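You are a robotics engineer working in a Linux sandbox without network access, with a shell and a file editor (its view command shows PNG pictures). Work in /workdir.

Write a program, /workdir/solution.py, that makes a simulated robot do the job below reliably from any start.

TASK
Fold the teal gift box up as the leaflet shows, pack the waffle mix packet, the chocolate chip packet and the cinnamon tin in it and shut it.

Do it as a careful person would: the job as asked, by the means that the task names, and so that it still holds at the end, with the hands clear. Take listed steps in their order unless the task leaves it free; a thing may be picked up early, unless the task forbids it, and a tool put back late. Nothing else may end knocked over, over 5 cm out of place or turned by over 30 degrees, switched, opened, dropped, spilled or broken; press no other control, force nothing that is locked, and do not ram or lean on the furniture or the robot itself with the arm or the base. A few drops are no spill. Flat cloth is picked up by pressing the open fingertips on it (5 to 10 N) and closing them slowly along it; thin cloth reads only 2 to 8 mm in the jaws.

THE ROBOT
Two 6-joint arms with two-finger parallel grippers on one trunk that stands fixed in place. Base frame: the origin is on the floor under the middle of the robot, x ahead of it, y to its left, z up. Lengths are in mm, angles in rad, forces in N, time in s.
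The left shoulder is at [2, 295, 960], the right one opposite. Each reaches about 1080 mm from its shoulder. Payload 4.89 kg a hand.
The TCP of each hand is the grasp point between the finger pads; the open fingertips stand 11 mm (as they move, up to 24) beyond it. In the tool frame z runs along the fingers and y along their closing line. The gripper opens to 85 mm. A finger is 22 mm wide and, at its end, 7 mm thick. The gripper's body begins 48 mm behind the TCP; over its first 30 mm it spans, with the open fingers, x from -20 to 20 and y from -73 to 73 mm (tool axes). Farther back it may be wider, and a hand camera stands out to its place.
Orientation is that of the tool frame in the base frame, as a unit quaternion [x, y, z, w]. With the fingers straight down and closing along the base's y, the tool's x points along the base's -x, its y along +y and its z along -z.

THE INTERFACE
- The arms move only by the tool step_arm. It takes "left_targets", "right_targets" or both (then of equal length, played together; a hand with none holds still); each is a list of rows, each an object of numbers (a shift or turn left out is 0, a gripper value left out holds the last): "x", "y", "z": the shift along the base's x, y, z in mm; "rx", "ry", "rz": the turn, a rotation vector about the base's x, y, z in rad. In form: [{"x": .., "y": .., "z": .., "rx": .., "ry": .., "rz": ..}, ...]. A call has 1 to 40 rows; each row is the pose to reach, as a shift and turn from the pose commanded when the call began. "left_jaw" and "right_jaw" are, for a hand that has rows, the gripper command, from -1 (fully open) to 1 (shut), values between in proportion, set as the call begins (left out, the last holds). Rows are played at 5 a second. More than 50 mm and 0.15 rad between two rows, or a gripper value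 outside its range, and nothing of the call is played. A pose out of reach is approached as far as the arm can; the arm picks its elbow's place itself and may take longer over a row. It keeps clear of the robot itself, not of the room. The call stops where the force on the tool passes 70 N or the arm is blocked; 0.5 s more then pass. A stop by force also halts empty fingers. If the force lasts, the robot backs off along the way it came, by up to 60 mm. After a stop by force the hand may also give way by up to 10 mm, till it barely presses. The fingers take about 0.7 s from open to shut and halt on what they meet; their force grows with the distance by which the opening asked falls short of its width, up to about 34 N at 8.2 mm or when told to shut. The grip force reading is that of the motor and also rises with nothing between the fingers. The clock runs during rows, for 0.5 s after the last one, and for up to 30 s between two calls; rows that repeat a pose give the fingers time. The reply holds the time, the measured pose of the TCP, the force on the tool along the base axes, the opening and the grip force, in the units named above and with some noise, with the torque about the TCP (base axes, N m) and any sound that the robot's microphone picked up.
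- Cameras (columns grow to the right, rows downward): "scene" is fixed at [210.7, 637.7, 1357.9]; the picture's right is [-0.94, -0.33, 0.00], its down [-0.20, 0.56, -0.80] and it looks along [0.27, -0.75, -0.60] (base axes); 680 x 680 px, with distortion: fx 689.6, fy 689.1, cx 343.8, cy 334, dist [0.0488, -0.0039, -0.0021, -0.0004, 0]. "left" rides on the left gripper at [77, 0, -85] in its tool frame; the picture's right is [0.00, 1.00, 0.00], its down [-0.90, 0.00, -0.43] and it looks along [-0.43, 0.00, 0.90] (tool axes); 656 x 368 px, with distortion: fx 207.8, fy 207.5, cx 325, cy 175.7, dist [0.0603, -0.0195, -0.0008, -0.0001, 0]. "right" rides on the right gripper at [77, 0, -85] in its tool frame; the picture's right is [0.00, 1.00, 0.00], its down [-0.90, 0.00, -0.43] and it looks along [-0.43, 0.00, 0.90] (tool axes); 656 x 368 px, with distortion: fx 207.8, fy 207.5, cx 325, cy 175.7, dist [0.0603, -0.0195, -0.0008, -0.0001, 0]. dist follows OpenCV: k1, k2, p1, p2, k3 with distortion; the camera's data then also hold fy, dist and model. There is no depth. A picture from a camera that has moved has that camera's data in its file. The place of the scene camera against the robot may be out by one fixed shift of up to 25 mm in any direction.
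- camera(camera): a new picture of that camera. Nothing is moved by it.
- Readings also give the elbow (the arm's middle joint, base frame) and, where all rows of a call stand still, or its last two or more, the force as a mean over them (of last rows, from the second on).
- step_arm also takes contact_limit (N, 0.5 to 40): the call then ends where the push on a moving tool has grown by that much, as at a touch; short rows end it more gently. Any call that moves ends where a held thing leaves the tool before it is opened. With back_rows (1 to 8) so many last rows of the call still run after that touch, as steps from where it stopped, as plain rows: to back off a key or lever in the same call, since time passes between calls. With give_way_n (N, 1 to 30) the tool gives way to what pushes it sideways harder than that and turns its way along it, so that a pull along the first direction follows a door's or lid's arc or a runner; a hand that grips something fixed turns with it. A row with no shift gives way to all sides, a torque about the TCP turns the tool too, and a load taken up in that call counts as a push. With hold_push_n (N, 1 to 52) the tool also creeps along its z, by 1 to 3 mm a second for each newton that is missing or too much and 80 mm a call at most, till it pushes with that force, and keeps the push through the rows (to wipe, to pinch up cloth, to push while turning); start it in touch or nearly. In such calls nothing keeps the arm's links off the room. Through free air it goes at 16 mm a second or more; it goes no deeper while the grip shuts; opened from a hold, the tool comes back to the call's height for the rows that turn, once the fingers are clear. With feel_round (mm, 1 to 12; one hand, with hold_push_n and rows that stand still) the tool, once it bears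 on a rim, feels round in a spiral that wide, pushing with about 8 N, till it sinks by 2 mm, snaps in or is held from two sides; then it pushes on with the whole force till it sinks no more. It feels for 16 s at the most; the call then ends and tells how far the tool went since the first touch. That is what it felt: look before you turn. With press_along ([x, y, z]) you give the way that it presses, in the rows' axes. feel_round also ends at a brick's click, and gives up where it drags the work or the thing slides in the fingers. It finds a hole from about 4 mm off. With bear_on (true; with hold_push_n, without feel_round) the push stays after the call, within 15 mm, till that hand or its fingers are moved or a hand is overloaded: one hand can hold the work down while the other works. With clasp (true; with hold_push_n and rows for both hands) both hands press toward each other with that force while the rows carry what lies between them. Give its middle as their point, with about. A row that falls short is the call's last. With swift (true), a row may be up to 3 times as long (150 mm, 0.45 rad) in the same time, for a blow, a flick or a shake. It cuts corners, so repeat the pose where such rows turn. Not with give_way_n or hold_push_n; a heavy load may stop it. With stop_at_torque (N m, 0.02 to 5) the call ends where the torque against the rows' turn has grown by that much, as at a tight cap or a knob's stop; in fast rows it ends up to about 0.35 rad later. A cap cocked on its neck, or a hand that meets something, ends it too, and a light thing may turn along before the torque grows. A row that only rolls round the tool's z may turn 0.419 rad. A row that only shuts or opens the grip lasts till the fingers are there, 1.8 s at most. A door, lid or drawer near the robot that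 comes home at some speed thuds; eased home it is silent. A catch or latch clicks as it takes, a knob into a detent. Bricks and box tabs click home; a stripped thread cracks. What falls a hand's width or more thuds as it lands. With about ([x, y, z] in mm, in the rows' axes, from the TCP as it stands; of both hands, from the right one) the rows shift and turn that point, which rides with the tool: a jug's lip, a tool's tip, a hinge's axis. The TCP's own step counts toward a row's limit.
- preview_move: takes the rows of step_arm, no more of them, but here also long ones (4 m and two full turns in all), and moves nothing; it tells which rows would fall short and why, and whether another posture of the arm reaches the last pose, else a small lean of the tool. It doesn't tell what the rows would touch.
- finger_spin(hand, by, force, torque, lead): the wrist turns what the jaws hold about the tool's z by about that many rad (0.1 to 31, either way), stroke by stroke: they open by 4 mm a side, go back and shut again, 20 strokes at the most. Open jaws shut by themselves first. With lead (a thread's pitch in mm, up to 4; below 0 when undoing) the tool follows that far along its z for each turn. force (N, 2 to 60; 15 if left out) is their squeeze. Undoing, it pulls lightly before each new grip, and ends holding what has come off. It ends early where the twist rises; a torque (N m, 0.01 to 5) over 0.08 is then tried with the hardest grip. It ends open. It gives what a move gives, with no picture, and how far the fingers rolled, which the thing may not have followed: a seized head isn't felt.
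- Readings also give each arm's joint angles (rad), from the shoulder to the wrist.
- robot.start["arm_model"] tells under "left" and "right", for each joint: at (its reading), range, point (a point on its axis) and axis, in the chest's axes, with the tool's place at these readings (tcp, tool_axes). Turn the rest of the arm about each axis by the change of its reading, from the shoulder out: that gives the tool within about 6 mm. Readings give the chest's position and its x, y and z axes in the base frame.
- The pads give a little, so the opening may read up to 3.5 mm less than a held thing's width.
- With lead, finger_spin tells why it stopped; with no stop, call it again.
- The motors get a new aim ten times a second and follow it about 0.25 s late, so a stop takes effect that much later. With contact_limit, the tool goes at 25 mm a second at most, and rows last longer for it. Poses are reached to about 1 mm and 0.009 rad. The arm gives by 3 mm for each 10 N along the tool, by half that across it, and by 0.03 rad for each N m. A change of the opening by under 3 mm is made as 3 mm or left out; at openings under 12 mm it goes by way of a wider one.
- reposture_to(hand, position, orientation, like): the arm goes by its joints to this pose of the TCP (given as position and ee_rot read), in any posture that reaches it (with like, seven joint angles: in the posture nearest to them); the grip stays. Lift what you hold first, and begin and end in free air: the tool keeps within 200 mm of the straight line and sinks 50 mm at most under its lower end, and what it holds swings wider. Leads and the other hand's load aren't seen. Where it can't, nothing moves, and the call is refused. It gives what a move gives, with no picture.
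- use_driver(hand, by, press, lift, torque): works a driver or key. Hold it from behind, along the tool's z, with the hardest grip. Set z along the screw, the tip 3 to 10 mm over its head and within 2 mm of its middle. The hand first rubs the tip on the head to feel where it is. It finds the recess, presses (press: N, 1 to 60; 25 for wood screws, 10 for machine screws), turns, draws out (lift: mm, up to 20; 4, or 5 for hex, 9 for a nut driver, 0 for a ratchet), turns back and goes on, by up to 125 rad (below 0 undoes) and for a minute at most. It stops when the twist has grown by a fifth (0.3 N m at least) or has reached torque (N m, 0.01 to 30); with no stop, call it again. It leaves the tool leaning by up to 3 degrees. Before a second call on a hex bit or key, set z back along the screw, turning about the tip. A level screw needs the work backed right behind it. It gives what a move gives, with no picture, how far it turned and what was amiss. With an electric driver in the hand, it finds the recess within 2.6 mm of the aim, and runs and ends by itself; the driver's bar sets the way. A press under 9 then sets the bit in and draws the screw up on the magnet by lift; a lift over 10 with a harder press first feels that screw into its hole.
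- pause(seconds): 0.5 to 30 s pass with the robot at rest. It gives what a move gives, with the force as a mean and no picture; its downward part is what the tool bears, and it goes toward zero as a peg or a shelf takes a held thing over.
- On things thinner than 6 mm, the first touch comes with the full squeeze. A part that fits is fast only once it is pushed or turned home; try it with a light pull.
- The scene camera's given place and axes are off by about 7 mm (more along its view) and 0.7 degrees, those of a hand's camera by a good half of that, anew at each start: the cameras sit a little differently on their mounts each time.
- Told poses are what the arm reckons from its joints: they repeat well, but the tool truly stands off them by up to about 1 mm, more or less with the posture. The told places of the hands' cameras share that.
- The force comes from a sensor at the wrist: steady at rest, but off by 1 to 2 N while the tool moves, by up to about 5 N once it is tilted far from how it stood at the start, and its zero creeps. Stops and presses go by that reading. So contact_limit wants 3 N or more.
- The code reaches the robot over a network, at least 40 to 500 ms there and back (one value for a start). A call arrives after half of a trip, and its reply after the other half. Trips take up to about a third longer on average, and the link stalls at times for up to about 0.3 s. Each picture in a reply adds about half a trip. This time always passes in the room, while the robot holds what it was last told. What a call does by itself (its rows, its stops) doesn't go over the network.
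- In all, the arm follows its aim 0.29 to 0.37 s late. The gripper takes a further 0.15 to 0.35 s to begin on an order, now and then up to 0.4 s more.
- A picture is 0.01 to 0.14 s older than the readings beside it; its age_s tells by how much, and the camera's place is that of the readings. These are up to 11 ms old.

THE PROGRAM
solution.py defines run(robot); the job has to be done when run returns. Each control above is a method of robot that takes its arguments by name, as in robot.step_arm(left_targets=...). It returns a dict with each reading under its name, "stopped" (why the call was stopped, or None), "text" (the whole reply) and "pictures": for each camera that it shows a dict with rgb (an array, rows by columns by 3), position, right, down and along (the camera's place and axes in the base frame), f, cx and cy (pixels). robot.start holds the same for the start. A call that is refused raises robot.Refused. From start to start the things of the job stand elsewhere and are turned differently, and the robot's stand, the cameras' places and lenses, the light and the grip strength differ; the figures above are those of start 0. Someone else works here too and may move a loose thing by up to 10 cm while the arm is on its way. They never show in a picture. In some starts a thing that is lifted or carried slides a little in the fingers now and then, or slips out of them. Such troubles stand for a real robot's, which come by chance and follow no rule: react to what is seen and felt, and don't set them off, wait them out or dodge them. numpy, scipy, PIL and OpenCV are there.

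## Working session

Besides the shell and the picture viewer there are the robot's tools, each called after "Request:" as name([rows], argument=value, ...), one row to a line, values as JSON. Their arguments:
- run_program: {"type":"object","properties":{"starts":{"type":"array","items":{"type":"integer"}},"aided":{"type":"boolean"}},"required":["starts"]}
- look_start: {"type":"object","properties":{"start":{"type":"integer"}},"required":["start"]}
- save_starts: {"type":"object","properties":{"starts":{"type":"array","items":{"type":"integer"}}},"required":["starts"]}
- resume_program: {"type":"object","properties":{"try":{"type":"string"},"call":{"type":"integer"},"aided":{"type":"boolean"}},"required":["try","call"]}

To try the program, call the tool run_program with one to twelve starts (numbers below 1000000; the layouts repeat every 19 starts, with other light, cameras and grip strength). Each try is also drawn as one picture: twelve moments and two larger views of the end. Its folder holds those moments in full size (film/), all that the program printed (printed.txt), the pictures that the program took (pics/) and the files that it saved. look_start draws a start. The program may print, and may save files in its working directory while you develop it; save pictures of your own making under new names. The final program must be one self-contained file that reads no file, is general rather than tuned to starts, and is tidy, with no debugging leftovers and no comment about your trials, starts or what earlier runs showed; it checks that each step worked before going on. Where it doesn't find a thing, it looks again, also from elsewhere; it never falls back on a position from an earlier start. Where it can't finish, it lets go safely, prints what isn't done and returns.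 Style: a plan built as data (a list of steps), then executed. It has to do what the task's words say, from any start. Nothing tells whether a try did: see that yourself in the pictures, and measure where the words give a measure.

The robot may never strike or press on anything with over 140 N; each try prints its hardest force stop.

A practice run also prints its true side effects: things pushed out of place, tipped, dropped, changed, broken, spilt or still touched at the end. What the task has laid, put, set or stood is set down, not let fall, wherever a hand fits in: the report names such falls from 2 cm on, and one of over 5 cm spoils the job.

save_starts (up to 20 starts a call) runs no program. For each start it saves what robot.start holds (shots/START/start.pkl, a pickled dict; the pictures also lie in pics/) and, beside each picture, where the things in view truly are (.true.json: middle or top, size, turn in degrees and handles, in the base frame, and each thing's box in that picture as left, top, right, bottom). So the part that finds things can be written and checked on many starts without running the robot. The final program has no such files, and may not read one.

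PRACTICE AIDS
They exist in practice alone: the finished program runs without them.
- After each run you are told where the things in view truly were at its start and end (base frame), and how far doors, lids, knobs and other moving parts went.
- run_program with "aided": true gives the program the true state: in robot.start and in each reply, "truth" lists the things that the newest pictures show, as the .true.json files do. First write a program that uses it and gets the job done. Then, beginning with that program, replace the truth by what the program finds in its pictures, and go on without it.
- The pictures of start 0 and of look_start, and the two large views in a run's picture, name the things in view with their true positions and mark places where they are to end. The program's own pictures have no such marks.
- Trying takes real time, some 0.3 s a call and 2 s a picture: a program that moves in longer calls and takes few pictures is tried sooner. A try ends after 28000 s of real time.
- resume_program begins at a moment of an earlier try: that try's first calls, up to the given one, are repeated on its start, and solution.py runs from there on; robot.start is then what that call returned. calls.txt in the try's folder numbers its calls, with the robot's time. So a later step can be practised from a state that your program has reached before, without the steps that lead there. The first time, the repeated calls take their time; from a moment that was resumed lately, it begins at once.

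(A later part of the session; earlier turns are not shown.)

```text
truly, at the start (base frame, mm): teal gift box middle [395.0, -176.0, 741.0], turned -90.0 degrees; waffle mix packet middle [533.0, 128.0, 749.0], turned 156.0 degrees; teal gift box inside top [399.0, -176.0, 742.0], turned -90.0 degrees; chocolate chip packet middle [508.0, -382.0, 748.0], turned 142.0 degrees; cinnamon tin middle [699.0, -372.0, 748.0], turned 18.0 degrees; teal gift box left lid wing middle [566.0, -73.0, 741.0], turned to 0.0 degrees (shut 90.0, open 0.0); gift box leaflet middle [770.0, -116.0, 873.0], turned -89.0 degrees; teal gift box left back ear middle [479.0, -63.0, 741.0], turned to 0.0 degrees (shut 90.0, open 0.0); teal gift box left inner wall middle [396.0, 6.0, 741.0], turned to 0.0 degrees (shut 90.0, open 0.0); teal gift box left wall top middle [396.0, -25.0, 741.0], turned to 0.0 degrees (shut 90.0, open 0.0); teal gift box left outer wall middle [395.0, -56.0, 741.0], turned to -0.0 degrees (shut 90.0, open 0.0); teal gift box lid middle [564.0, -177.0, 741.0], turned to -0.0 degrees (shut 90.0, open 0.0); teal gift box back wall middle [480.0, -177.0, 741.0], turned to -0.0 degrees (shut 90.0, open 0.0); teal gift box tuck flap middle [645.0, -177.0, 741.0], turned to -0.0 degrees (shut 90.0, open 0.0); teal gift box right inner wall middle [395.0, -358.0, 741.0], turned to 0.0 degrees (shut 90.0, open 0.0); tomato slice middle [530.0, 241.0, 752.0], turned -87.0 degrees
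truly, at the end (base frame, mm): teal gift box middle [395.0, -176.0, 741.0], turned -90.0 degrees; waffle mix packet middle [533.0, 128.0, 749.0], turned 156.0 degrees; teal gift box inside top [399.0, -176.0, 742.0], turned -90.0 degrees; chocolate chip packet middle [508.0, -382.0, 748.0], turned 142.0 degrees; cinnamon tin middle [699.0, -372.0, 748.0], turned 18.0 degrees; sausage patty middle [447.0, 324.0, 753.0], turned -98.0 degrees; tomato slice middle [530.0, 324.0, 752.0], turned -98.0 degrees; teal gift box right back ear middle [478.0, -290.0, 741.0], turned to 0.0 degrees (shut 90.0, open 0.0); sausage patty middle [447.0, 241.0, 753.0], turned -87.0 degrees; tomato slice middle [530.0, 241.0, 752.0], turned -87.0 degrees; cheese square middle [364.0, 324.0, 751.0], turned -98.0 degrees; teal gift box right outer wall middle [395.0, -296.0, 741.0], turned to -0.0 degrees (shut 90.0, open 0.0); filling platter middle [406.0, 282.0, 743.0], turned -90.0 degrees; teal gift box right wall top middle [395.0, -328.0, 741.0], turned to 0.0 degrees (shut 90.0, open 0.0); teal gift box right lid wing middle [565.0, -281.0, 741.0], turned to 0.0 degrees (shut 90.0, open 0.0); teal gift box right inner wall middle [395.0, -358.0, 741.0], turned to 0.0 degrees (shut 90.0, open 0.0)
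truly, parts that move: teal gift box left lid wing turns from 90 (shut) to 0 (open) degrees: 0 at the start, 0 to 0 on the way, 0 at the end; teal gift box left back ear turns from 90 (shut) to 0 (open) degrees: 0 at the start, 0 to 0 on the way, 0 at the end; teal gift box left inner wall turns from 90 (shut) to 0 (open) degrees: 0 at the start, 0 to 0 on the way, 0 at the end; teal gift box left wall top turns from 90 (shut) to 0 (open) degrees: 0 at the start, 0 to 0 on the way, 0 at the end; teal gift box left outer wall turns from 90 (shut) to 0 (open) degrees: -0 at the start, -0 to -0 on the way, -0 at the end; teal gift box lid turns from 90 (shut) to 0 (open) degrees: -0 at the start, -0 to -0 on the way, -0 at the end; teal gift box back wall turns from 90 (shut) to 0 (open) degrees: -0 at the start, -0 to -0 on the way, -0 at the end; teal gift box tuck flap turns from 90 (shut) to 0 (open) degrees: -0 at the start, -0 to -0 on the way, -0 at the end

start 28: the program ran to its end; ended at 55 s after 29 calls; force stops 0; side effects: none; picture: runs/038_start28/film.png
truly, at the start (base frame, mm): teal gift box middle [395.0, -114.0, 741.0], turned -79.0 degrees; waffle mix packet middle [498.0, 143.0, 749.0], turned -113.0 degrees; teal gift box inside top [399.0, -113.0, 742.0], turned -79.0 degrees; chocolate chip packet middle [641.0, -327.0, 748.0], turned 72.0 degrees; cinnamon tin middle [566.0, -282.0, 748.0], turned -151.0 degrees; teal gift box left lid wing middle [543.0, 20.0, 741.0], turned to 0.0 degrees (shut 90.0, open 0.0); teal gift box right inner wall middle [428.0, -293.0, 741.0], turned to 0.0 degrees (shut 90.0, open 0.0); teal gift box left back ear middle [456.0, 13.0, 741.0], turned to 0.0 degrees (shut 90.0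, open 0.0); teal gift box lid middle [561.0, -83.0, 741.0], turned to -0.0 degrees (shut 90.0, open 0.0); teal gift box right wall top middle [422.0, -262.0, 741.0], turned to 0.0 degrees (shut 90.0, open 0.0); teal gift box tuck flap middle [640.0, -68.0, 741.0], turned to -0.0 degrees (shut 90.0, open 0.0); teal gift box back wall middle [478.0, -98.0, 741.0], turned to -0.0 degrees (shut 90.0, open 0.0); teal gift box right outer wall middle [417.0, -232.0, 741.0], turned to -0.0 degrees (shut 90.0, open 0.0); tomato slice middle [580.0, 241.0, 752.0], turned -87.0 degrees; teal gift box right back ear middle [497.0, -209.0, 741.0], turned to 0.0 degrees (shut 90.0, open 0.0); sausage patty middle [497.0, 241.0, 753.0], turned -87.0 degrees
truly, at the end (base frame, mm): teal gift box middle [395.0, -114.0, 741.0], turned -79.0 degrees; waffle mix packet middle [498.0, 143.0, 749.0], turned -113.0 degrees; teal gift box inside top [399.0, -113.0, 742.0], turned -79.0 degrees; chocolate chip packet middle [641.0, -327.0, 748.0], turned 72.0 degrees; cinnamon tin middle [566.0, -282.0, 748.0], turned -151.0 degrees; sausage patty middle [497.0, 324.0, 753.0], turned -98.0 degrees; cheese square middle [414.0, 324.0, 751.0], turned -98.0 degrees; teal gift box right inner wall middle [428.0, -293.0, 741.0], turned to 0.0 degrees (shut 90.0, open 0.0); filling platter middle [456.0, 282.0, 743.0], turned -90.0 degrees; sausage patty middle [497.0, 241.0, 753.0], turned -87.0 degrees; tomato slice middle [580.0, 324.0, 752.0], turned -98.0 degrees; teal gift box right wall top middle [422.0, -262.0, 741.0], turned to 0.0 degrees (shut 90.0, open 0.0); cheese square middle [414.0, 241.0, 751.0], turned -87.0 degrees; teal gift box right back ear middle [497.0, -209.0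, 741.0], turned to 0.0 degrees (shut 90.0, open 0.0); teal gift box right outer wall middle [417.0, -232.0, 741.0], turned to -0.0 degrees (shut 90.0, open 0.0); tomato slice middle [580.0, 241.0, 752.0], turned -87.0 degrees
truly, parts that move: teal gift box left lid wing turns from 90 (shut) to 0 (open) degrees: 0 at the start, 0 to 0 on the way, 0 at the end; teal gift box right inner wall turns from 90 (shut) to 0 (open) degrees: 0 at the start, 0 to 0 on the way, 0 at the end; teal gift box left back ear turns from 90 (shut) to 0 (open) degrees: 0 at the start, 0 to 0 on the way, 0 at the end; teal gift box lid turns from 90 (shut) to 0 (open) degrees: -0 at the start, -0 to -0 on the way, -0 at the end; teal gift box right wall top turns from 90 (shut) to 0 (open) degrees: 0 at the start, 0 to 0 on the way, 0 at the end; teal gift box tuck flap turns from 90 (shut) to 0 (open) degrees: -0 at the start, -0 to -0 on the way, -0 at the end; teal gift box back wall turns from 90 (shut) to 0 (open) degrees: -0 at the start, -0 to -0 on the way, -0 at the end; teal gift box right outer wall turns from 90 (shut) to 0 (open) degrees: -0 at the start, -0 to -0 on the way, -0 at the end

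start 29: the program ran to its end; ended at 53 s after 29 calls; force stops 0; side effects: none; picture: runs/038_start29/film.png
truly, at the start (base frame, mm): teal gift box middle [313.0, 45.0, 741.0], turned -67.0 degrees; waffle mix packet middle [543.0, 259.0, 749.0], turned -4.0 degrees; teal gift box inside top [317.0, 47.0, 742.0], turned -67.0 degrees; chocolate chip packet middle [515.0, -150.0, 748.0], turned 89.0 degrees; cinnamon tin middle [485.0, -229.0, 748.0], turned -3.0 degrees; gift box leaflet middle [771.0, 10.0, 873.0], turned -91.0 degrees; tomato slice middle [530.0, 390.0, 752.0], turned -87.0 degrees; teal gift box tuck flap middle [543.0, 143.0, 741.0], turned to -0.0 degrees (shut 90.0, open 0.0); teal gift box right inner wall middle [384.0, -122.0, 741.0], turned to 0.0 degrees (shut 90.0, open 0.0); teal gift box right lid wing middle [511.0, 16.0, 741.0], turned to 0.0 degrees (shut 90.0, open 0.0); sausage patty middle [448.0, 391.0, 753.0], turned -87.0 degrees; teal gift box left lid wing middle [429.0, 208.0, 741.0], turned to 0.0 degrees (shut 90.0, open 0.0); teal gift box right back ear middle [434.0, -26.0, 741.0], turned to 0.0 degrees (shut 90.0, open 0.0); teal gift box right wall top middle [372.0, -94.0, 741.0], turned to 0.0 degrees (shut 90.0, open 0.0); teal gift box lid middle [468.0, 112.0, 741.0], turned to -0.0 degrees (shut 90.0, open 0.0); tomato slice middle [530.0, 473.0, 752.0], turned -98.0 degrees
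truly, at the end (base frame, mm): teal gift box middle [313.0, 45.0, 741.0], turned -67.0 degrees; waffle mix packet middle [543.0, 259.0, 749.0], turned -4.0 degrees; teal gift box inside top [317.0, 47.0, 742.0], turned -67.0 degrees; chocolate chip packet middle [515.0, -150.0, 748.0], turned 89.0 degrees; cinnamon tin middle [485.0, -229.0, 748.0], turned -3.0 degrees; sausage patty middle [448.0, 391.0, 753.0], turned -87.0 degrees; tomato slice middle [530.0, 390.0, 752.0], turned -87.0 degrees; cheese square middle [364.0, 390.0, 751.0], turned -87.0 degrees; sausage patty middle [448.0, 474.0, 753.0], turned -98.0 degrees; filling platter middle [406.0, 432.0, 743.0], turned -90.0 degrees; tomato slice middle [530.0, 473.0, 752.0], turned -98.0 degrees; teal gift box left lid wing middle [429.0, 208.0, 741.0], turned to 0.0 degrees (shut 90.0, open 0.0); cheese square middle [364.0, 473.0, 751.0], turned -98.0 degrees; egg round middle [281.0, 390.0, 753.0], turned -87.0 degrees; teal gift box right inner wall middle [384.0, -122.0, 741.0], turned to 0.0 degrees (shut 90.0, open 0.0); teal gift box tuck flap middle [543.0, 143.0, 741.0], turned to -0.0 degrees (shut 90.0, open 0.0)
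truly, parts that move: teal gift box tuck flap turns from 90 (shut) to 0 (open) degrees: -0 at the start, -0 to -0 on the way, -0 at the end; teal gift box right inner wall turns from 90 (shut) to 0 (open) degrees: 0 at the start, 0 to 0 on the way, 0 at the end; teal gift box right lid wing turns from 90 (shut) to 0 (open) degrees: 0 at the start, 0 to 0 on the way, 0 at the end; teal gift box left lid wing turns from 90 (shut) to 0 (open) degrees: 0 at the start, 0 to 0 on the way, 0 at the end; teal gift box right back ear turns from 90 (shut) to 0 (open) degrees: 0 at the start, 0 to 0 on the way, 0 at the end; teal gift box right wall top turns from 90 (shut) to 0 (open) degrees: 0 at the start, 0 to 0 on the way, 0 at the end; teal gift box lid turns from 90 (shut) to 0 (open) degrees: -0 at the start, -0 to -0 on the way, -0 at the end; teal gift box back wall turns from 90 (shut) to 0 (open) degrees: -0 at the start, -0 to -0 on the way, -0 at the end

start 31: the program ran to its end; ended at 52 s after 29 calls; force stops 0; side effects: none; picture: runs/038_start31/film.png
truly, at the start (base frame, mm): teal gift box middle [526.0, -101.0, 741.0], turned -91.0 degrees; waffle mix packet middle [641.0, 136.0, 749.0], turned -60.0 degrees; teal gift box inside top [530.0, -101.0, 742.0], turned -91.0 degrees; chocolate chip packet middle [669.0, -308.0, 748.0], turned -180.0 degrees; cinnamon tin middle [560.0, -318.0, 750.0], turned -120.0 degrees; teal gift box left back ear middle [612.0, 10.0, 741.0], turned to 0.0 degrees (shut 90.0, open 0.0); teal gift box right inner wall middle [523.0, -283.0, 741.0], turned to -0.0 degrees (shut 90.0, open 0.0); teal gift box left lid wing middle [699.0, 0.0, 741.0], turned to 0.0 degrees (shut 90.0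, open 0.0); teal gift box left inner wall middle [529.0, 81.0, 741.0], turned to 0.0 degrees (shut 90.0, open 0.0); teal gift box left wall top middle [529.0, 50.0, 741.0], turned to 0.0 degrees (shut 90.0, open 0.0); teal gift box right wall top middle [523.0, -253.0, 741.0], turned to -0.0 degrees (shut 90.0, open 0.0); teal gift box left outer wall middle [528.0, 19.0, 741.0], turned to -0.0 degrees (shut 90.0, open 0.0); teal gift box right outer wall middle [524.0, -221.0, 741.0], turned to -0.0 degrees (shut 90.0, open 0.0); teal gift box back wall middle [611.0, -103.0, 741.0], turned to 0.0 degrees (shut 90.0, open 0.0); teal gift box right back ear middle [608.0, -216.0, 741.0], turned to 0.0 degrees (shut 90.0, open 0.0); teal gift box lid middle [695.0, -104.0, 741.0], turned to -0.0 degrees (shut 90.0, open 0.0)
truly, at the end (base frame, mm): teal gift box middle [526.0, -101.0, 741.0], turned -91.0 degrees; waffle mix packet middle [641.0, 136.0, 749.0], turned -60.0 degrees; teal gift box inside top [530.0, -101.0, 742.0], turned -91.0 degrees; chocolate chip packet middle [669.0, -308.0, 748.0], turned -180.0 degrees; cinnamon tin middle [560.0, -318.0, 750.0], turned -120.0 degrees; egg round middle [431.0, 374.0, 753.0], turned -98.0 degrees; cheese square middle [514.0, 374.0, 751.0], turned -98.0 degrees; egg round middle [431.0, 291.0, 753.0], turned -87.0 degrees; cheese square middle [514.0, 291.0, 751.0], turned -87.0 degrees; teal gift box right inner wall middle [523.0, -283.0, 741.0], turned to -0.0 degrees (shut 90.0, open 0.0); filling platter middle [556.0, 332.0, 743.0], turned -90.0 degrees; teal gift box right wall top middle [523.0, -253.0, 741.0], turned to -0.0 degrees (shut 90.0, open 0.0); sausage patty middle [597.0, 374.0, 753.0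], turned -98.0 degrees; teal gift box right outer wall middle [524.0, -221.0, 741.0], turned to -0.0 degrees (shut 90.0, open 0.0); sausage patty middle [597.0, 291.0, 753.0], turned -87.0 degrees; teal gift box right front ear middle [441.0, -213.0, 741.0], turned to -0.0 degrees (shut 90.0, open 0.0)
truly, parts that move: teal gift box left back ear turns from 90 (shut) to 0 (open) degrees: 0 at the start, 0 to 0 on the way, 0 at the end; teal gift box right inner wall turns from 90 (shut) to 0 (open) degrees: -0 at the start, -0 to -0 on the way, -0 at the end; teal gift box left lid wing turns from 90 (shut) to 0 (open) degrees: 0 at the start, 0 to 0 on the way, 0 at the end; teal gift box left inner wall turns from 90 (shut) to 0 (open) degrees: 0 at the start, 0 to 0 on the way, 0 at the end; teal gift box left wall top turns from 90 (shut) to 0 (open) degrees: 0 at the start, 0 to 0 on the way, 0 at the end; teal gift box right wall top turns from 90 (shut) to 0 (open) degrees: -0 at the start, -0 to -0 on the way, -0 at the end; teal gift box left outer wall turns from 90 (shut) to 0 (open) degrees: -0 at the start, -0 to -0 on the way, -0 at the end; teal gift box right outer wall turns from 90 (shut) to 0 (open) degrees: -0 at the start, -0 to -0 on the way, -0 at the end
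  resync right 4 [-0.5 -1.7  0.7]
  resync right 7 [ 0.8  1.4 -0.4]

start 32: the program ran to its end; ended at 50 s after 29 calls; force stops 0; side effects: none; picture: runs/038_start32/film.png
truly, at the start (base frame, mm): teal gift box middle [347.0, 6.0, 741.0], turned -72.0 degrees; waffle mix packet middle [534.0, 228.0, 749.0], turned -123.0 degrees; teal gift box inside top [351.0, 8.0, 742.0], turned -72.0 degrees; chocolate chip packet middle [525.0, -136.0, 748.0], turned 41.0 degrees; cinnamon tin middle [696.0, -230.0, 748.0], turned 64.0 degrees; tomato slice middle [530.0, 391.0, 752.0], turned -87.0 degrees; teal gift box left lid wing middle [478.0, 157.0, 741.0], turned to 0.0 degrees (shut 90.0, open 0.0); sausage patty middle [447.0, 391.0, 753.0], turned -87.0 degrees; teal gift box tuck flap middle [585.0, 82.0, 741.0], turned to -0.0 degrees (shut 90.0, open 0.0); teal gift box left back ear middle [392.0, 139.0, 741.0], turned to 0.0 degrees (shut 90.0, open 0.0); gift box leaflet middle [764.0, 47.0, 873.0], turned -84.0 degrees; teal gift box lid middle [508.0, 57.0, 741.0], turned to -0.0 degrees (shut 90.0, open 0.0); tomato slice middle [530.0, 474.0, 752.0], turned -98.0 degrees; cheese square middle [364.0, 391.0, 751.0], turned -87.0 degrees; filling platter middle [406.0, 432.0, 743.0], turned -90.0 degrees; sausage patty middle [447.0, 474.0, 753.0], turned -98.0 degrees
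truly, at the end (base frame, mm): teal gift box middle [347.0, 6.0, 741.0], turned -72.0 degrees; waffle mix packet middle [534.0, 228.0, 749.0], turned -123.0 degrees; teal gift box inside top [351.0, 8.0, 742.0], turned -72.0 degrees; chocolate chip packet middle [525.0, -136.0, 748.0], turned 41.0 degrees; cinnamon tin middle [696.0, -230.0, 748.0], turned 64.0 degrees; sausage patty middle [447.0, 391.0, 753.0], turned -87.0 degrees; tomato slice middle [530.0, 391.0, 752.0], turned -87.0 degrees; cheese square middle [364.0, 391.0, 751.0], turned -87.0 degrees; sausage patty middle [447.0, 474.0, 753.0], turned -98.0 degrees; filling platter middle [406.0, 432.0, 743.0], turned -90.0 degrees; tomato slice middle [530.0, 474.0, 752.0], turned -98.0 degrees; cheese square middle [364.0, 474.0, 751.0], turned -98.0 degrees; teal gift box right inner wall middle [402.0, -167.0, 741.0], turned to 0.0 degrees (shut 90.0, open 0.0); egg round middle [281.0, 391.0, 753.0], turned -87.0 degrees; teal gift box left lid wing middle [478.0, 157.0, 741.0], turned to 0.0 degrees (shut 90.0, open 0.0); teal gift box right wall top middle [392.0, -138.0, 741.0], turned to 0.0 degrees (shut 90.0, open 0.0)
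truly, parts that move: teal gift box left lid wing turns from 90 (shut) to 0 (open) degrees: 0 at the start, 0 to 0 on the way, 0 at the end; teal gift box tuck flap turns from 90 (shut) to 0 (open) degrees: -0 at the start, -0 to -0 on the way, -0 at the end; teal gift box left back ear turns from 90 (shut) to 0 (open) degrees: 0 at the start, 0 to 0 on the way, 0 at the end; teal gift box lid turns from 90 (shut) to 0 (open) degrees: -0 at the start, -0 to -0 on the way, -0 at the end; teal gift box back wall turns from 90 (shut) to 0 (open) degrees: -0 at the start, -0 to -0 on the way, -0 at the end; teal gift box right lid wing turns from 90 (shut) to 0 (open) degrees: 0 at the start, 0 to 0 on the way, 0 at the end; teal gift box right back ear turns from 90 (shut) to 0 (open) degrees: 0 at the start, 0 to 0 on the way, 0 at the end; teal gift box right inner wall turns from 90 (shut) to 0 (open) degrees: 0 at the start, 0 to 0 on the way, 0 at the end

start 33: the program ran to its end; ended at 52 s after 29 calls; force stops 0; side effects: none; picture: runs/038_start33/film.png
truly, at the start (base frame, mm): teal gift box middle [426.0, 130.0, 741.0], turned -59.0 degrees; waffle mix packet middle [698.0, 294.0, 750.0], turned -103.0 degrees; teal gift box inside top [430.0, 132.0, 742.0], turned -59.0 degrees; chocolate chip packet middle [384.0, -152.0, 748.0], turned -159.0 degrees; cinnamon tin middle [571.0, -132.0, 748.0], turned -95.0 degrees; teal gift box right inner wall middle [521.0, -26.0, 741.0], turned to 0.0 degrees (shut 90.0, open 0.0); tomato slice middle [580.0, 390.0, 752.0], turned -87.0 degrees; teal gift box right wall top middle [505.0, 1.0, 741.0], turned to 0.0 degrees (shut 90.0, open 0.0); sausage patty middle [498.0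, 391.0, 753.0], turned -87.0 degrees; teal gift box left lid wing middle [518.0, 308.0, 741.0], turned to 0.0 degrees (shut 90.0, open 0.0); teal gift box tuck flap middle [640.0, 259.0, 741.0], turned to -0.0 degrees (shut 90.0, open 0.0); teal gift box right outer wall middle [488.0, 27.0, 741.0], turned to -0.0 degrees (shut 90.0, open 0.0); tomato slice middle [580.0, 473.0, 752.0], turned -98.0 degrees; teal gift box lid middle [571.0, 218.0, 741.0], turned to -0.0 degrees (shut 90.0, open 0.0); teal gift box right front ear middle [413.0, -10.0, 741.0], turned to -0.0 degrees (shut 90.0, open 0.0); sausage patty middle [498.0, 474.0, 753.0], turned -98.0 degrees
truly, at the end (base frame, mm): teal gift box middle [426.0, 130.0, 741.0], turned -59.0 degrees; waffle mix packet middle [698.0, 294.0, 750.0], turned -103.0 degrees; teal gift box inside top [430.0, 132.0, 742.0], turned -59.0 degrees; chocolate chip packet middle [384.0, -152.0, 748.0], turned -159.0 degrees; cinnamon tin middle [571.0, -132.0, 748.0], turned -95.0 degrees; sausage patty middle [498.0, 391.0, 753.0], turned -87.0 degrees; cheese square middle [414.0, 390.0, 751.0], turned -87.0 degrees; teal gift box left lid wing middle [518.0, 308.0, 741.0], turned to 0.0 degrees (shut 90.0, open 0.0); tomato slice middle [580.0, 390.0, 752.0], turned -87.0 degrees; teal gift box left back ear middle [439.0, 270.0, 741.0], turned to 0.0 degrees (shut 90.0, open 0.0); filling platter middle [456.0, 432.0, 743.0], turned -90.0 degrees; sausage patty middle [498.0, 474.0, 753.0], turned -98.0 degrees; cheese square middle [414.0, 473.0, 751.0], turned -98.0 degrees; egg round middle [331.0, 390.0, 753.0], turned -87.0 degrees; tomato slice middle [580.0, 473.0, 752.0], turned -98.0 degrees; teal gift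 box lid middle [571.0, 218.0, 741.0], turned to -0.0 degrees (shut 90.0, open 0.0)
truly, parts that move: teal gift box right inner wall turns from 90 (shut) to 0 (open) degrees: 0 at the start, 0 to 0 on the way, 0 at the end; teal gift box right wall top turns from 90 (shut) to 0 (open) degrees: 0 at the start, 0 to 0 on the way, 0 at the end; teal gift box left lid wing turns from 90 (shut) to 0 (open) degrees: 0 at the start, 0 to 0 on the way, 0 at the end; teal gift box tuck flap turns from 90 (shut) to 0 (open) degrees: -0 at the start, -0 to -0 on the way, -0 at the end; teal gift box right outer wall turns from 90 (shut) to 0 (open) degrees: -0 at the start, -0 to -0 on the way, -0 at the end; teal gift box lid turns from 90 (shut) to 0 (open) degrees: -0 at the start, -0 to -0 on the way, -0 at the end; teal gift box right front ear turns from 90 (shut) to 0 (open) degrees: -0 at the start, -0 to -0 on the way, -0 at the end; teal gift box right back ear turns from 90 (shut) to 0 (open) degrees: 0 at the start, 0 to 0 on the way, 0 at the end

start 35: the program ran to its end; ended at 53 s after 29 calls; force stops 0; side effects: none; picture: runs/038_start35/film.png
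truly, at the start (base frame, mm): teal gift box middle [546.0, -121.0, 741.0], turned 14.0 degrees; waffle mix packet middle [723.0, 136.0, 749.0], turned -90.0 degrees; teal gift box inside top [545.0, -117.0, 742.0], turned 14.0 degrees; chocolate chip packet middle [613.0, -313.0, 748.0], turned -74.0 degrees; cinnamon tin middle [684.0, -276.0, 748.0], turned -31.0 degrees; teal gift box left front ear middle [457.0, -230.0, 741.0], turned to -0.0 degrees (shut 90.0, open 0.0); teal gift box right lid wing middle [605.0, 70.0, 741.0], turned to 0.0 degrees (shut 90.0, open 0.0); teal gift box front wall middle [567.0, -203.0, 741.0], turned to 0.0 degrees (shut 90.0, open 0.0); teal gift box tuck flap middle [484.0, 121.0, 741.0], turned to -0.0 degrees (shut 90.0, open 0.0); tomato slice middle [630.0, 291.0, 752.0], turned -87.0 degrees; sausage patty middle [547.0, 291.0, 753.0], turned -87.0 degrees; teal gift box lid middle [504.0, 43.0, 741.0], turned to -0.0 degrees (shut 90.0, open 0.0); teal gift box right back ear middle [635.0, -12.0, 741.0], turned to 0.0 degrees (shut 90.0, open 0.0); teal gift box left outer wall middle [430.0, -151.0, 741.0], turned to -0.0 degrees (shut 90.0, open 0.0); teal gift box left wall top middle [400.0, -158.0, 741.0], turned to 0.0 degrees (shut 90.0, open 0.0); teal gift box left inner wall middle [370.0, -166.0, 741.0], turned to 0.0 degrees (shut 90.0, open 0.0)
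truly, at the end (base frame, mm): teal gift box middle [546.0, -121.0, 741.0], turned 14.0 degrees; waffle mix packet middle [723.0, 136.0, 749.0], turned -90.0 degrees; teal gift box inside top [545.0, -117.0, 742.0], turned 14.0 degrees; chocolate chip packet middle [613.0, -313.0, 748.0], turned -74.0 degrees; cinnamon tin middle [684.0, -276.0, 748.0], turned -31.0 degrees; cheese square middle [464.0, 374.0, 751.0], turned -98.0 degrees; cheese square middle [464.0, 291.0, 751.0], turned -87.0 degrees; sausage patty middle [547.0, 374.0, 753.0], turned -98.0 degrees; filling platter middle [506.0, 332.0, 743.0], turned -90.0 degrees; sausage patty middle [547.0, 291.0, 753.0], turned -87.0 degrees; egg round middle [381.0, 374.0, 753.0], turned -98.0 degrees; egg round middle [381.0, 291.0, 753.0], turned -87.0 degrees; teal gift box left front ear middle [457.0, -230.0, 741.0], turned to -0.0 degrees (shut 90.0, open 0.0); tomato slice middle [630.0, 374.0, 752.0], turned -98.0 degrees; teal gift box front wall middle [567.0, -203.0, 741.0], turned to 0.0 degrees (shut 90.0, open 0.0); tomato slice middle [630.0, 291.0, 752.0], turned -87.0 degrees
truly, parts that move: teal gift box left front ear turns from 90 (shut) to 0 (open) degrees: -0 at the start, -0 to -0 on the way, -0 at the end; teal gift box right lid wing turns from 90 (shut) to 0 (open) degrees: 0 at the start, 0 to 0 on the way, 0 at the end; teal gift box front wall turns from 90 (shut) to 0 (open) degrees: 0 at the start, 0 to 0 on the way, 0 at the end; teal gift box tuck flap turns from 90 (shut) to 0 (open) degrees: -0 at the start, -0 to -0 on the way, -0 at the end; teal gift box lid turns from 90 (shut) to 0 (open) degrees: -0 at the start, -0 to -0 on the way, -0 at the end; teal gift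 box right back ear turns from 90 (shut) to 0 (open) degrees: 0 at the start, 0 to 0 on the way, 0 at the end; teal gift box left outer wall turns from 90 (shut) to 0 (open) degrees: -0 at the start, -0 to -0 on the way, -0 at the end; teal gift box left wall top turns from 90 (shut) to 0 (open) degrees: 0 at the start, 0 to 0 on the way, 0 at the end

start 36: the program ran to its end; ended at 60 s after 29 calls; force stops 0; side effects: none; picture: runs/038_start36/film.png
truly, at the start (base frame, mm): teal gift box middle [446.0, -55.0, 741.0], turned -123.0 degrees; waffle mix packet middle [524.0, 232.0, 749.0], turned 74.0 degrees; teal gift box inside top [449.0, -57.0, 742.0], turned -123.0 degrees; chocolate chip packet middle [607.0, -222.0, 750.0], turned 114.0 degrees; cinnamon tin middle [508.0, -290.0, 748.0], turned 100.0 degrees; teal gift box left inner wall middle [546.0, 97.0, 741.0], turned to -0.0 degrees (shut 90.0, open 0.0); tomato slice middle [580.0, 341.0, 752.0], turned -87.0 degrees; sausage patty middle [497.0, 341.0, 753.0], turned -87.0 degrees; teal gift box left wall top middle [529.0, 71.0, 741.0], turned to -0.0 degrees (shut 90.0, open 0.0); teal gift box right lid wing middle [531.0, -236.0, 741.0], turned to 0.0 degrees (shut 90.0, open 0.0); teal gift box tuck flap middle [654.0, -192.0, 741.0], turned to 0.0 degrees (shut 90.0, open 0.0); teal gift box left outer wall middle [512.0, 45.0, 741.0], turned to -0.0 degrees (shut 90.0, open 0.0); teal gift box left front ear middle [439.0, 85.0, 741.0], turned to -0.0 degrees (shut 90.0, open 0.0); cheese square middle [414.0, 341.0, 751.0], turned -87.0 degrees; tomato slice middle [580.0, 424.0, 752.0], turned -98.0 degrees; filling platter middle [456.0, 382.0,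 743.0], turned -90.0 degrees
truly, at the end (base frame, mm): teal gift box middle [446.0, -55.0, 741.0], turned -123.0 degrees; waffle mix packet middle [524.0, 232.0, 749.0], turned 74.0 degrees; teal gift box inside top [449.0, -57.0, 742.0], turned -123.0 degrees; chocolate chip packet middle [607.0, -222.0, 750.0], turned 114.0 degrees; cinnamon tin middle [508.0, -290.0, 748.0], turned 100.0 degrees; sausage patty middle [497.0, 341.0, 753.0], turned -87.0 degrees; cheese square middle [414.0, 341.0, 751.0], turned -87.0 degrees; sausage patty middle [497.0, 424.0, 753.0], turned -98.0 degrees; filling platter middle [456.0, 382.0, 743.0], turned -90.0 degrees; tomato slice middle [580.0, 341.0, 752.0], turned -87.0 degrees; teal gift box right lid wing middle [531.0, -236.0, 741.0], turned to 0.0 degrees (shut 90.0, open 0.0); tomato slice middle [580.0, 424.0, 752.0], turned -98.0 degrees; teal gift box right back ear middle [453.0, -195.0, 741.0], turned to 0.0 degrees (shut 90.0, open 0.0); egg round middle [331.0, 341.0, 753.0], turned -87.0 degrees; egg round middle [331.0, 424.0, 753.0], turned -98.0 degrees; teal gift box right inner wall middle [346.0, -207.0, 741.0], turned to -0.0 degrees (shut 90.0, open 0.0)
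truly, parts that move: teal gift box left inner wall turns from 90 (shut) to 0 (open) degrees: -0 at the start, -0 to -0 on the way, -0 at the end; teal gift box left wall top turns from 90 (shut) to 0 (open) degrees: -0 at the start, -0 to -0 on the way, -0 at the end; teal gift box right lid wing turns from 90 (shut) to 0 (open) degrees: 0 at the start, 0 to 0 on the way, 0 at the end; teal gift box tuck flap turns from 90 (shut) to 0 (open) degrees: 0 at the start, 0 to 0 on the way, 0 at the end; teal gift box left outer wall turns from 90 (shut) to 0 (open) degrees: -0 at the start, -0 to -0 on the way, -0 at the end; teal gift box left front ear turns from 90 (shut) to 0 (open) degrees: -0 at the start, -0 to -0 on the way, -0 at the end; teal gift box right back ear turns from 90 (shut) to 0 (open) degrees: 0 at the start, 0 to 0 on the way, 0 at the end; teal gift box left back ear turns from 90 (shut) to 0 (open) degrees: 0 at the start, 0 to 0 on the way, 0 at the end

start 37: the program ran to its end; ended at 56 s after 29 calls; force stops 0; side effects: none; picture: runs/038_start37/film.png
truly, at the start (base frame, mm): teal gift box middle [509.0, -94.0, 741.0], turned -128.0 degrees; waffle mix packet middle [658.0, 281.0, 749.0], turned -154.0 degrees; teal gift box inside top [512.0, -96.0, 742.0], turned -128.0 degrees; chocolate chip packet middle [710.0, -125.0, 750.0], turned -103.0 degrees; cinnamon tin middle [616.0, -247.0, 750.0], turned 129.0 degrees; teal gift box left front ear middle [514.0, 47.0, 741.0], turned to -0.0 degrees (shut 90.0, open 0.0); teal gift box left inner wall middle [622.0, 49.0, 741.0], turned to 0.0 degrees (shut 90.0, open 0.0); teal gift box left wall top middle [603.0, 25.0, 741.0], turned to 0.0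 degrees (shut 90.0, open 0.0); teal gift box left outer wall middle [583.0, 1.0, 741.0], turned to 0.0 degrees (shut 90.0, open 0.0); teal gift box right lid wing middle [578.0, -281.0, 741.0], turned to 0.0 degrees (shut 90.0, open 0.0); teal gift box front wall middle [443.0, -41.0, 741.0], turned to -0.0 degrees (shut 90.0, open 0.0); teal gift box left back ear middle [644.0, -57.0, 741.0], turned to 0.0 degrees (shut 90.0, open 0.0); teal gift box tuck flap middle [705.0, -248.0, 741.0], turned to 0.0 degrees (shut 90.0, open 0.0); teal gift box lid middle [641.0, -198.0, 741.0], turned to -0.0 degrees (shut 90.0, open 0.0); sausage patty middle [547.0, 391.0, 753.0], turned -87.0 degrees; teal gift box right back ear middle [504.0, -234.0, 741.0], turned to 0.0 degrees (shut 90.0, open 0.0)
truly, at the end (base frame, mm): teal gift box middle [509.0, -94.0, 741.0], turned -128.0 degrees; waffle mix packet middle [658.0, 281.0, 749.0], turned -154.0 degrees; teal gift box inside top [512.0, -96.0, 742.0], turned -128.0 degrees; chocolate chip packet middle [710.0, -125.0, 750.0], turned -103.0 degrees; cinnamon tin middle [616.0, -247.0, 750.0], turned 129.0 degrees; cheese square middle [464.0, 391.0, 751.0], turned -87.0 degrees; sausage patty middle [547.0, 391.0, 753.0], turned -87.0 degrees; egg round middle [381.0, 391.0, 753.0], turned -87.0 degrees; teal gift box right back ear middle [504.0, -234.0, 741.0], turned to 0.0 degrees (shut 90.0, open 0.0); filling platter middle [506.0, 432.0, 743.0], turned -90.0 degrees; teal gift box right lid wing middle [578.0, -281.0, 741.0], turned to 0.0 degrees (shut 90.0, open 0.0); cheese square middle [464.0, 474.0, 751.0], turned -98.0 degrees; teal gift box right inner wall middle [396.0, -236.0, 741.0], turned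 to -0.0 degrees (shut 90.0, open 0.0); teal gift box right wall top middle [415.0, -212.0, 741.0], turned to -0.0 degrees (shut 90.0, open 0.0); sausage patty middle [547.0, 474.0, 753.0], turned -98.0 degrees; teal gift box right outer wall middle [434.0, -188.0, 741.0], turned to -0.0 degrees (shut 90.0, open 0.0)
truly, parts that move: teal gift box left front ear turns from 90 (shut) to 0 (open) degrees: -0 at the start, -0 to -0 on the way, -0 at the end; teal gift box left inner wall turns from 90 (shut) to 0 (open) degrees: 0 at the start, 0 to 0 on the way, 0 at the end; teal gift box left wall top turns from 90 (shut) to 0 (open) degrees: 0 at the start, 0 to 0 on the way, 0 at the end; teal gift box left outer wall turns from 90 (shut) to 0 (open) degrees: 0 at the start, 0 to 0 on the way, 0 at the end; teal gift box right lid wing turns from 90 (shut) to 0 (open) degrees: 0 at the start, 0 to 0 on the way, 0 at the end; teal gift box front wall turns from 90 (shut) to 0 (open) degrees: -0 at the start, -0 to -0 on the way, -0 at the end; teal gift box left back ear turns from 90 (shut) to 0 (open) degrees: 0 at the start, 0 to 0 on the way, 0 at the end; teal gift box tuck flap turns from 90 (shut) to 0 (open) degrees: 0 at the start, 0 to 0 on the way, 0 at the end
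```

```bash
cd /workdir && ls dev && wc -l dev/*.py
```

```text
e.py
e1.py
e2.py
r.py
rep.py
st.py
st_037.py
viz.py
xlib.py
   21 dev/e.py
   27 dev/e1.py
   27 dev/e2.py
   10 dev/r.py
  175 dev/rep.py
  230 dev/st.py
  230 dev/st_037.py
   23 dev/viz.py
  115 dev/xlib.py
  858 total
```

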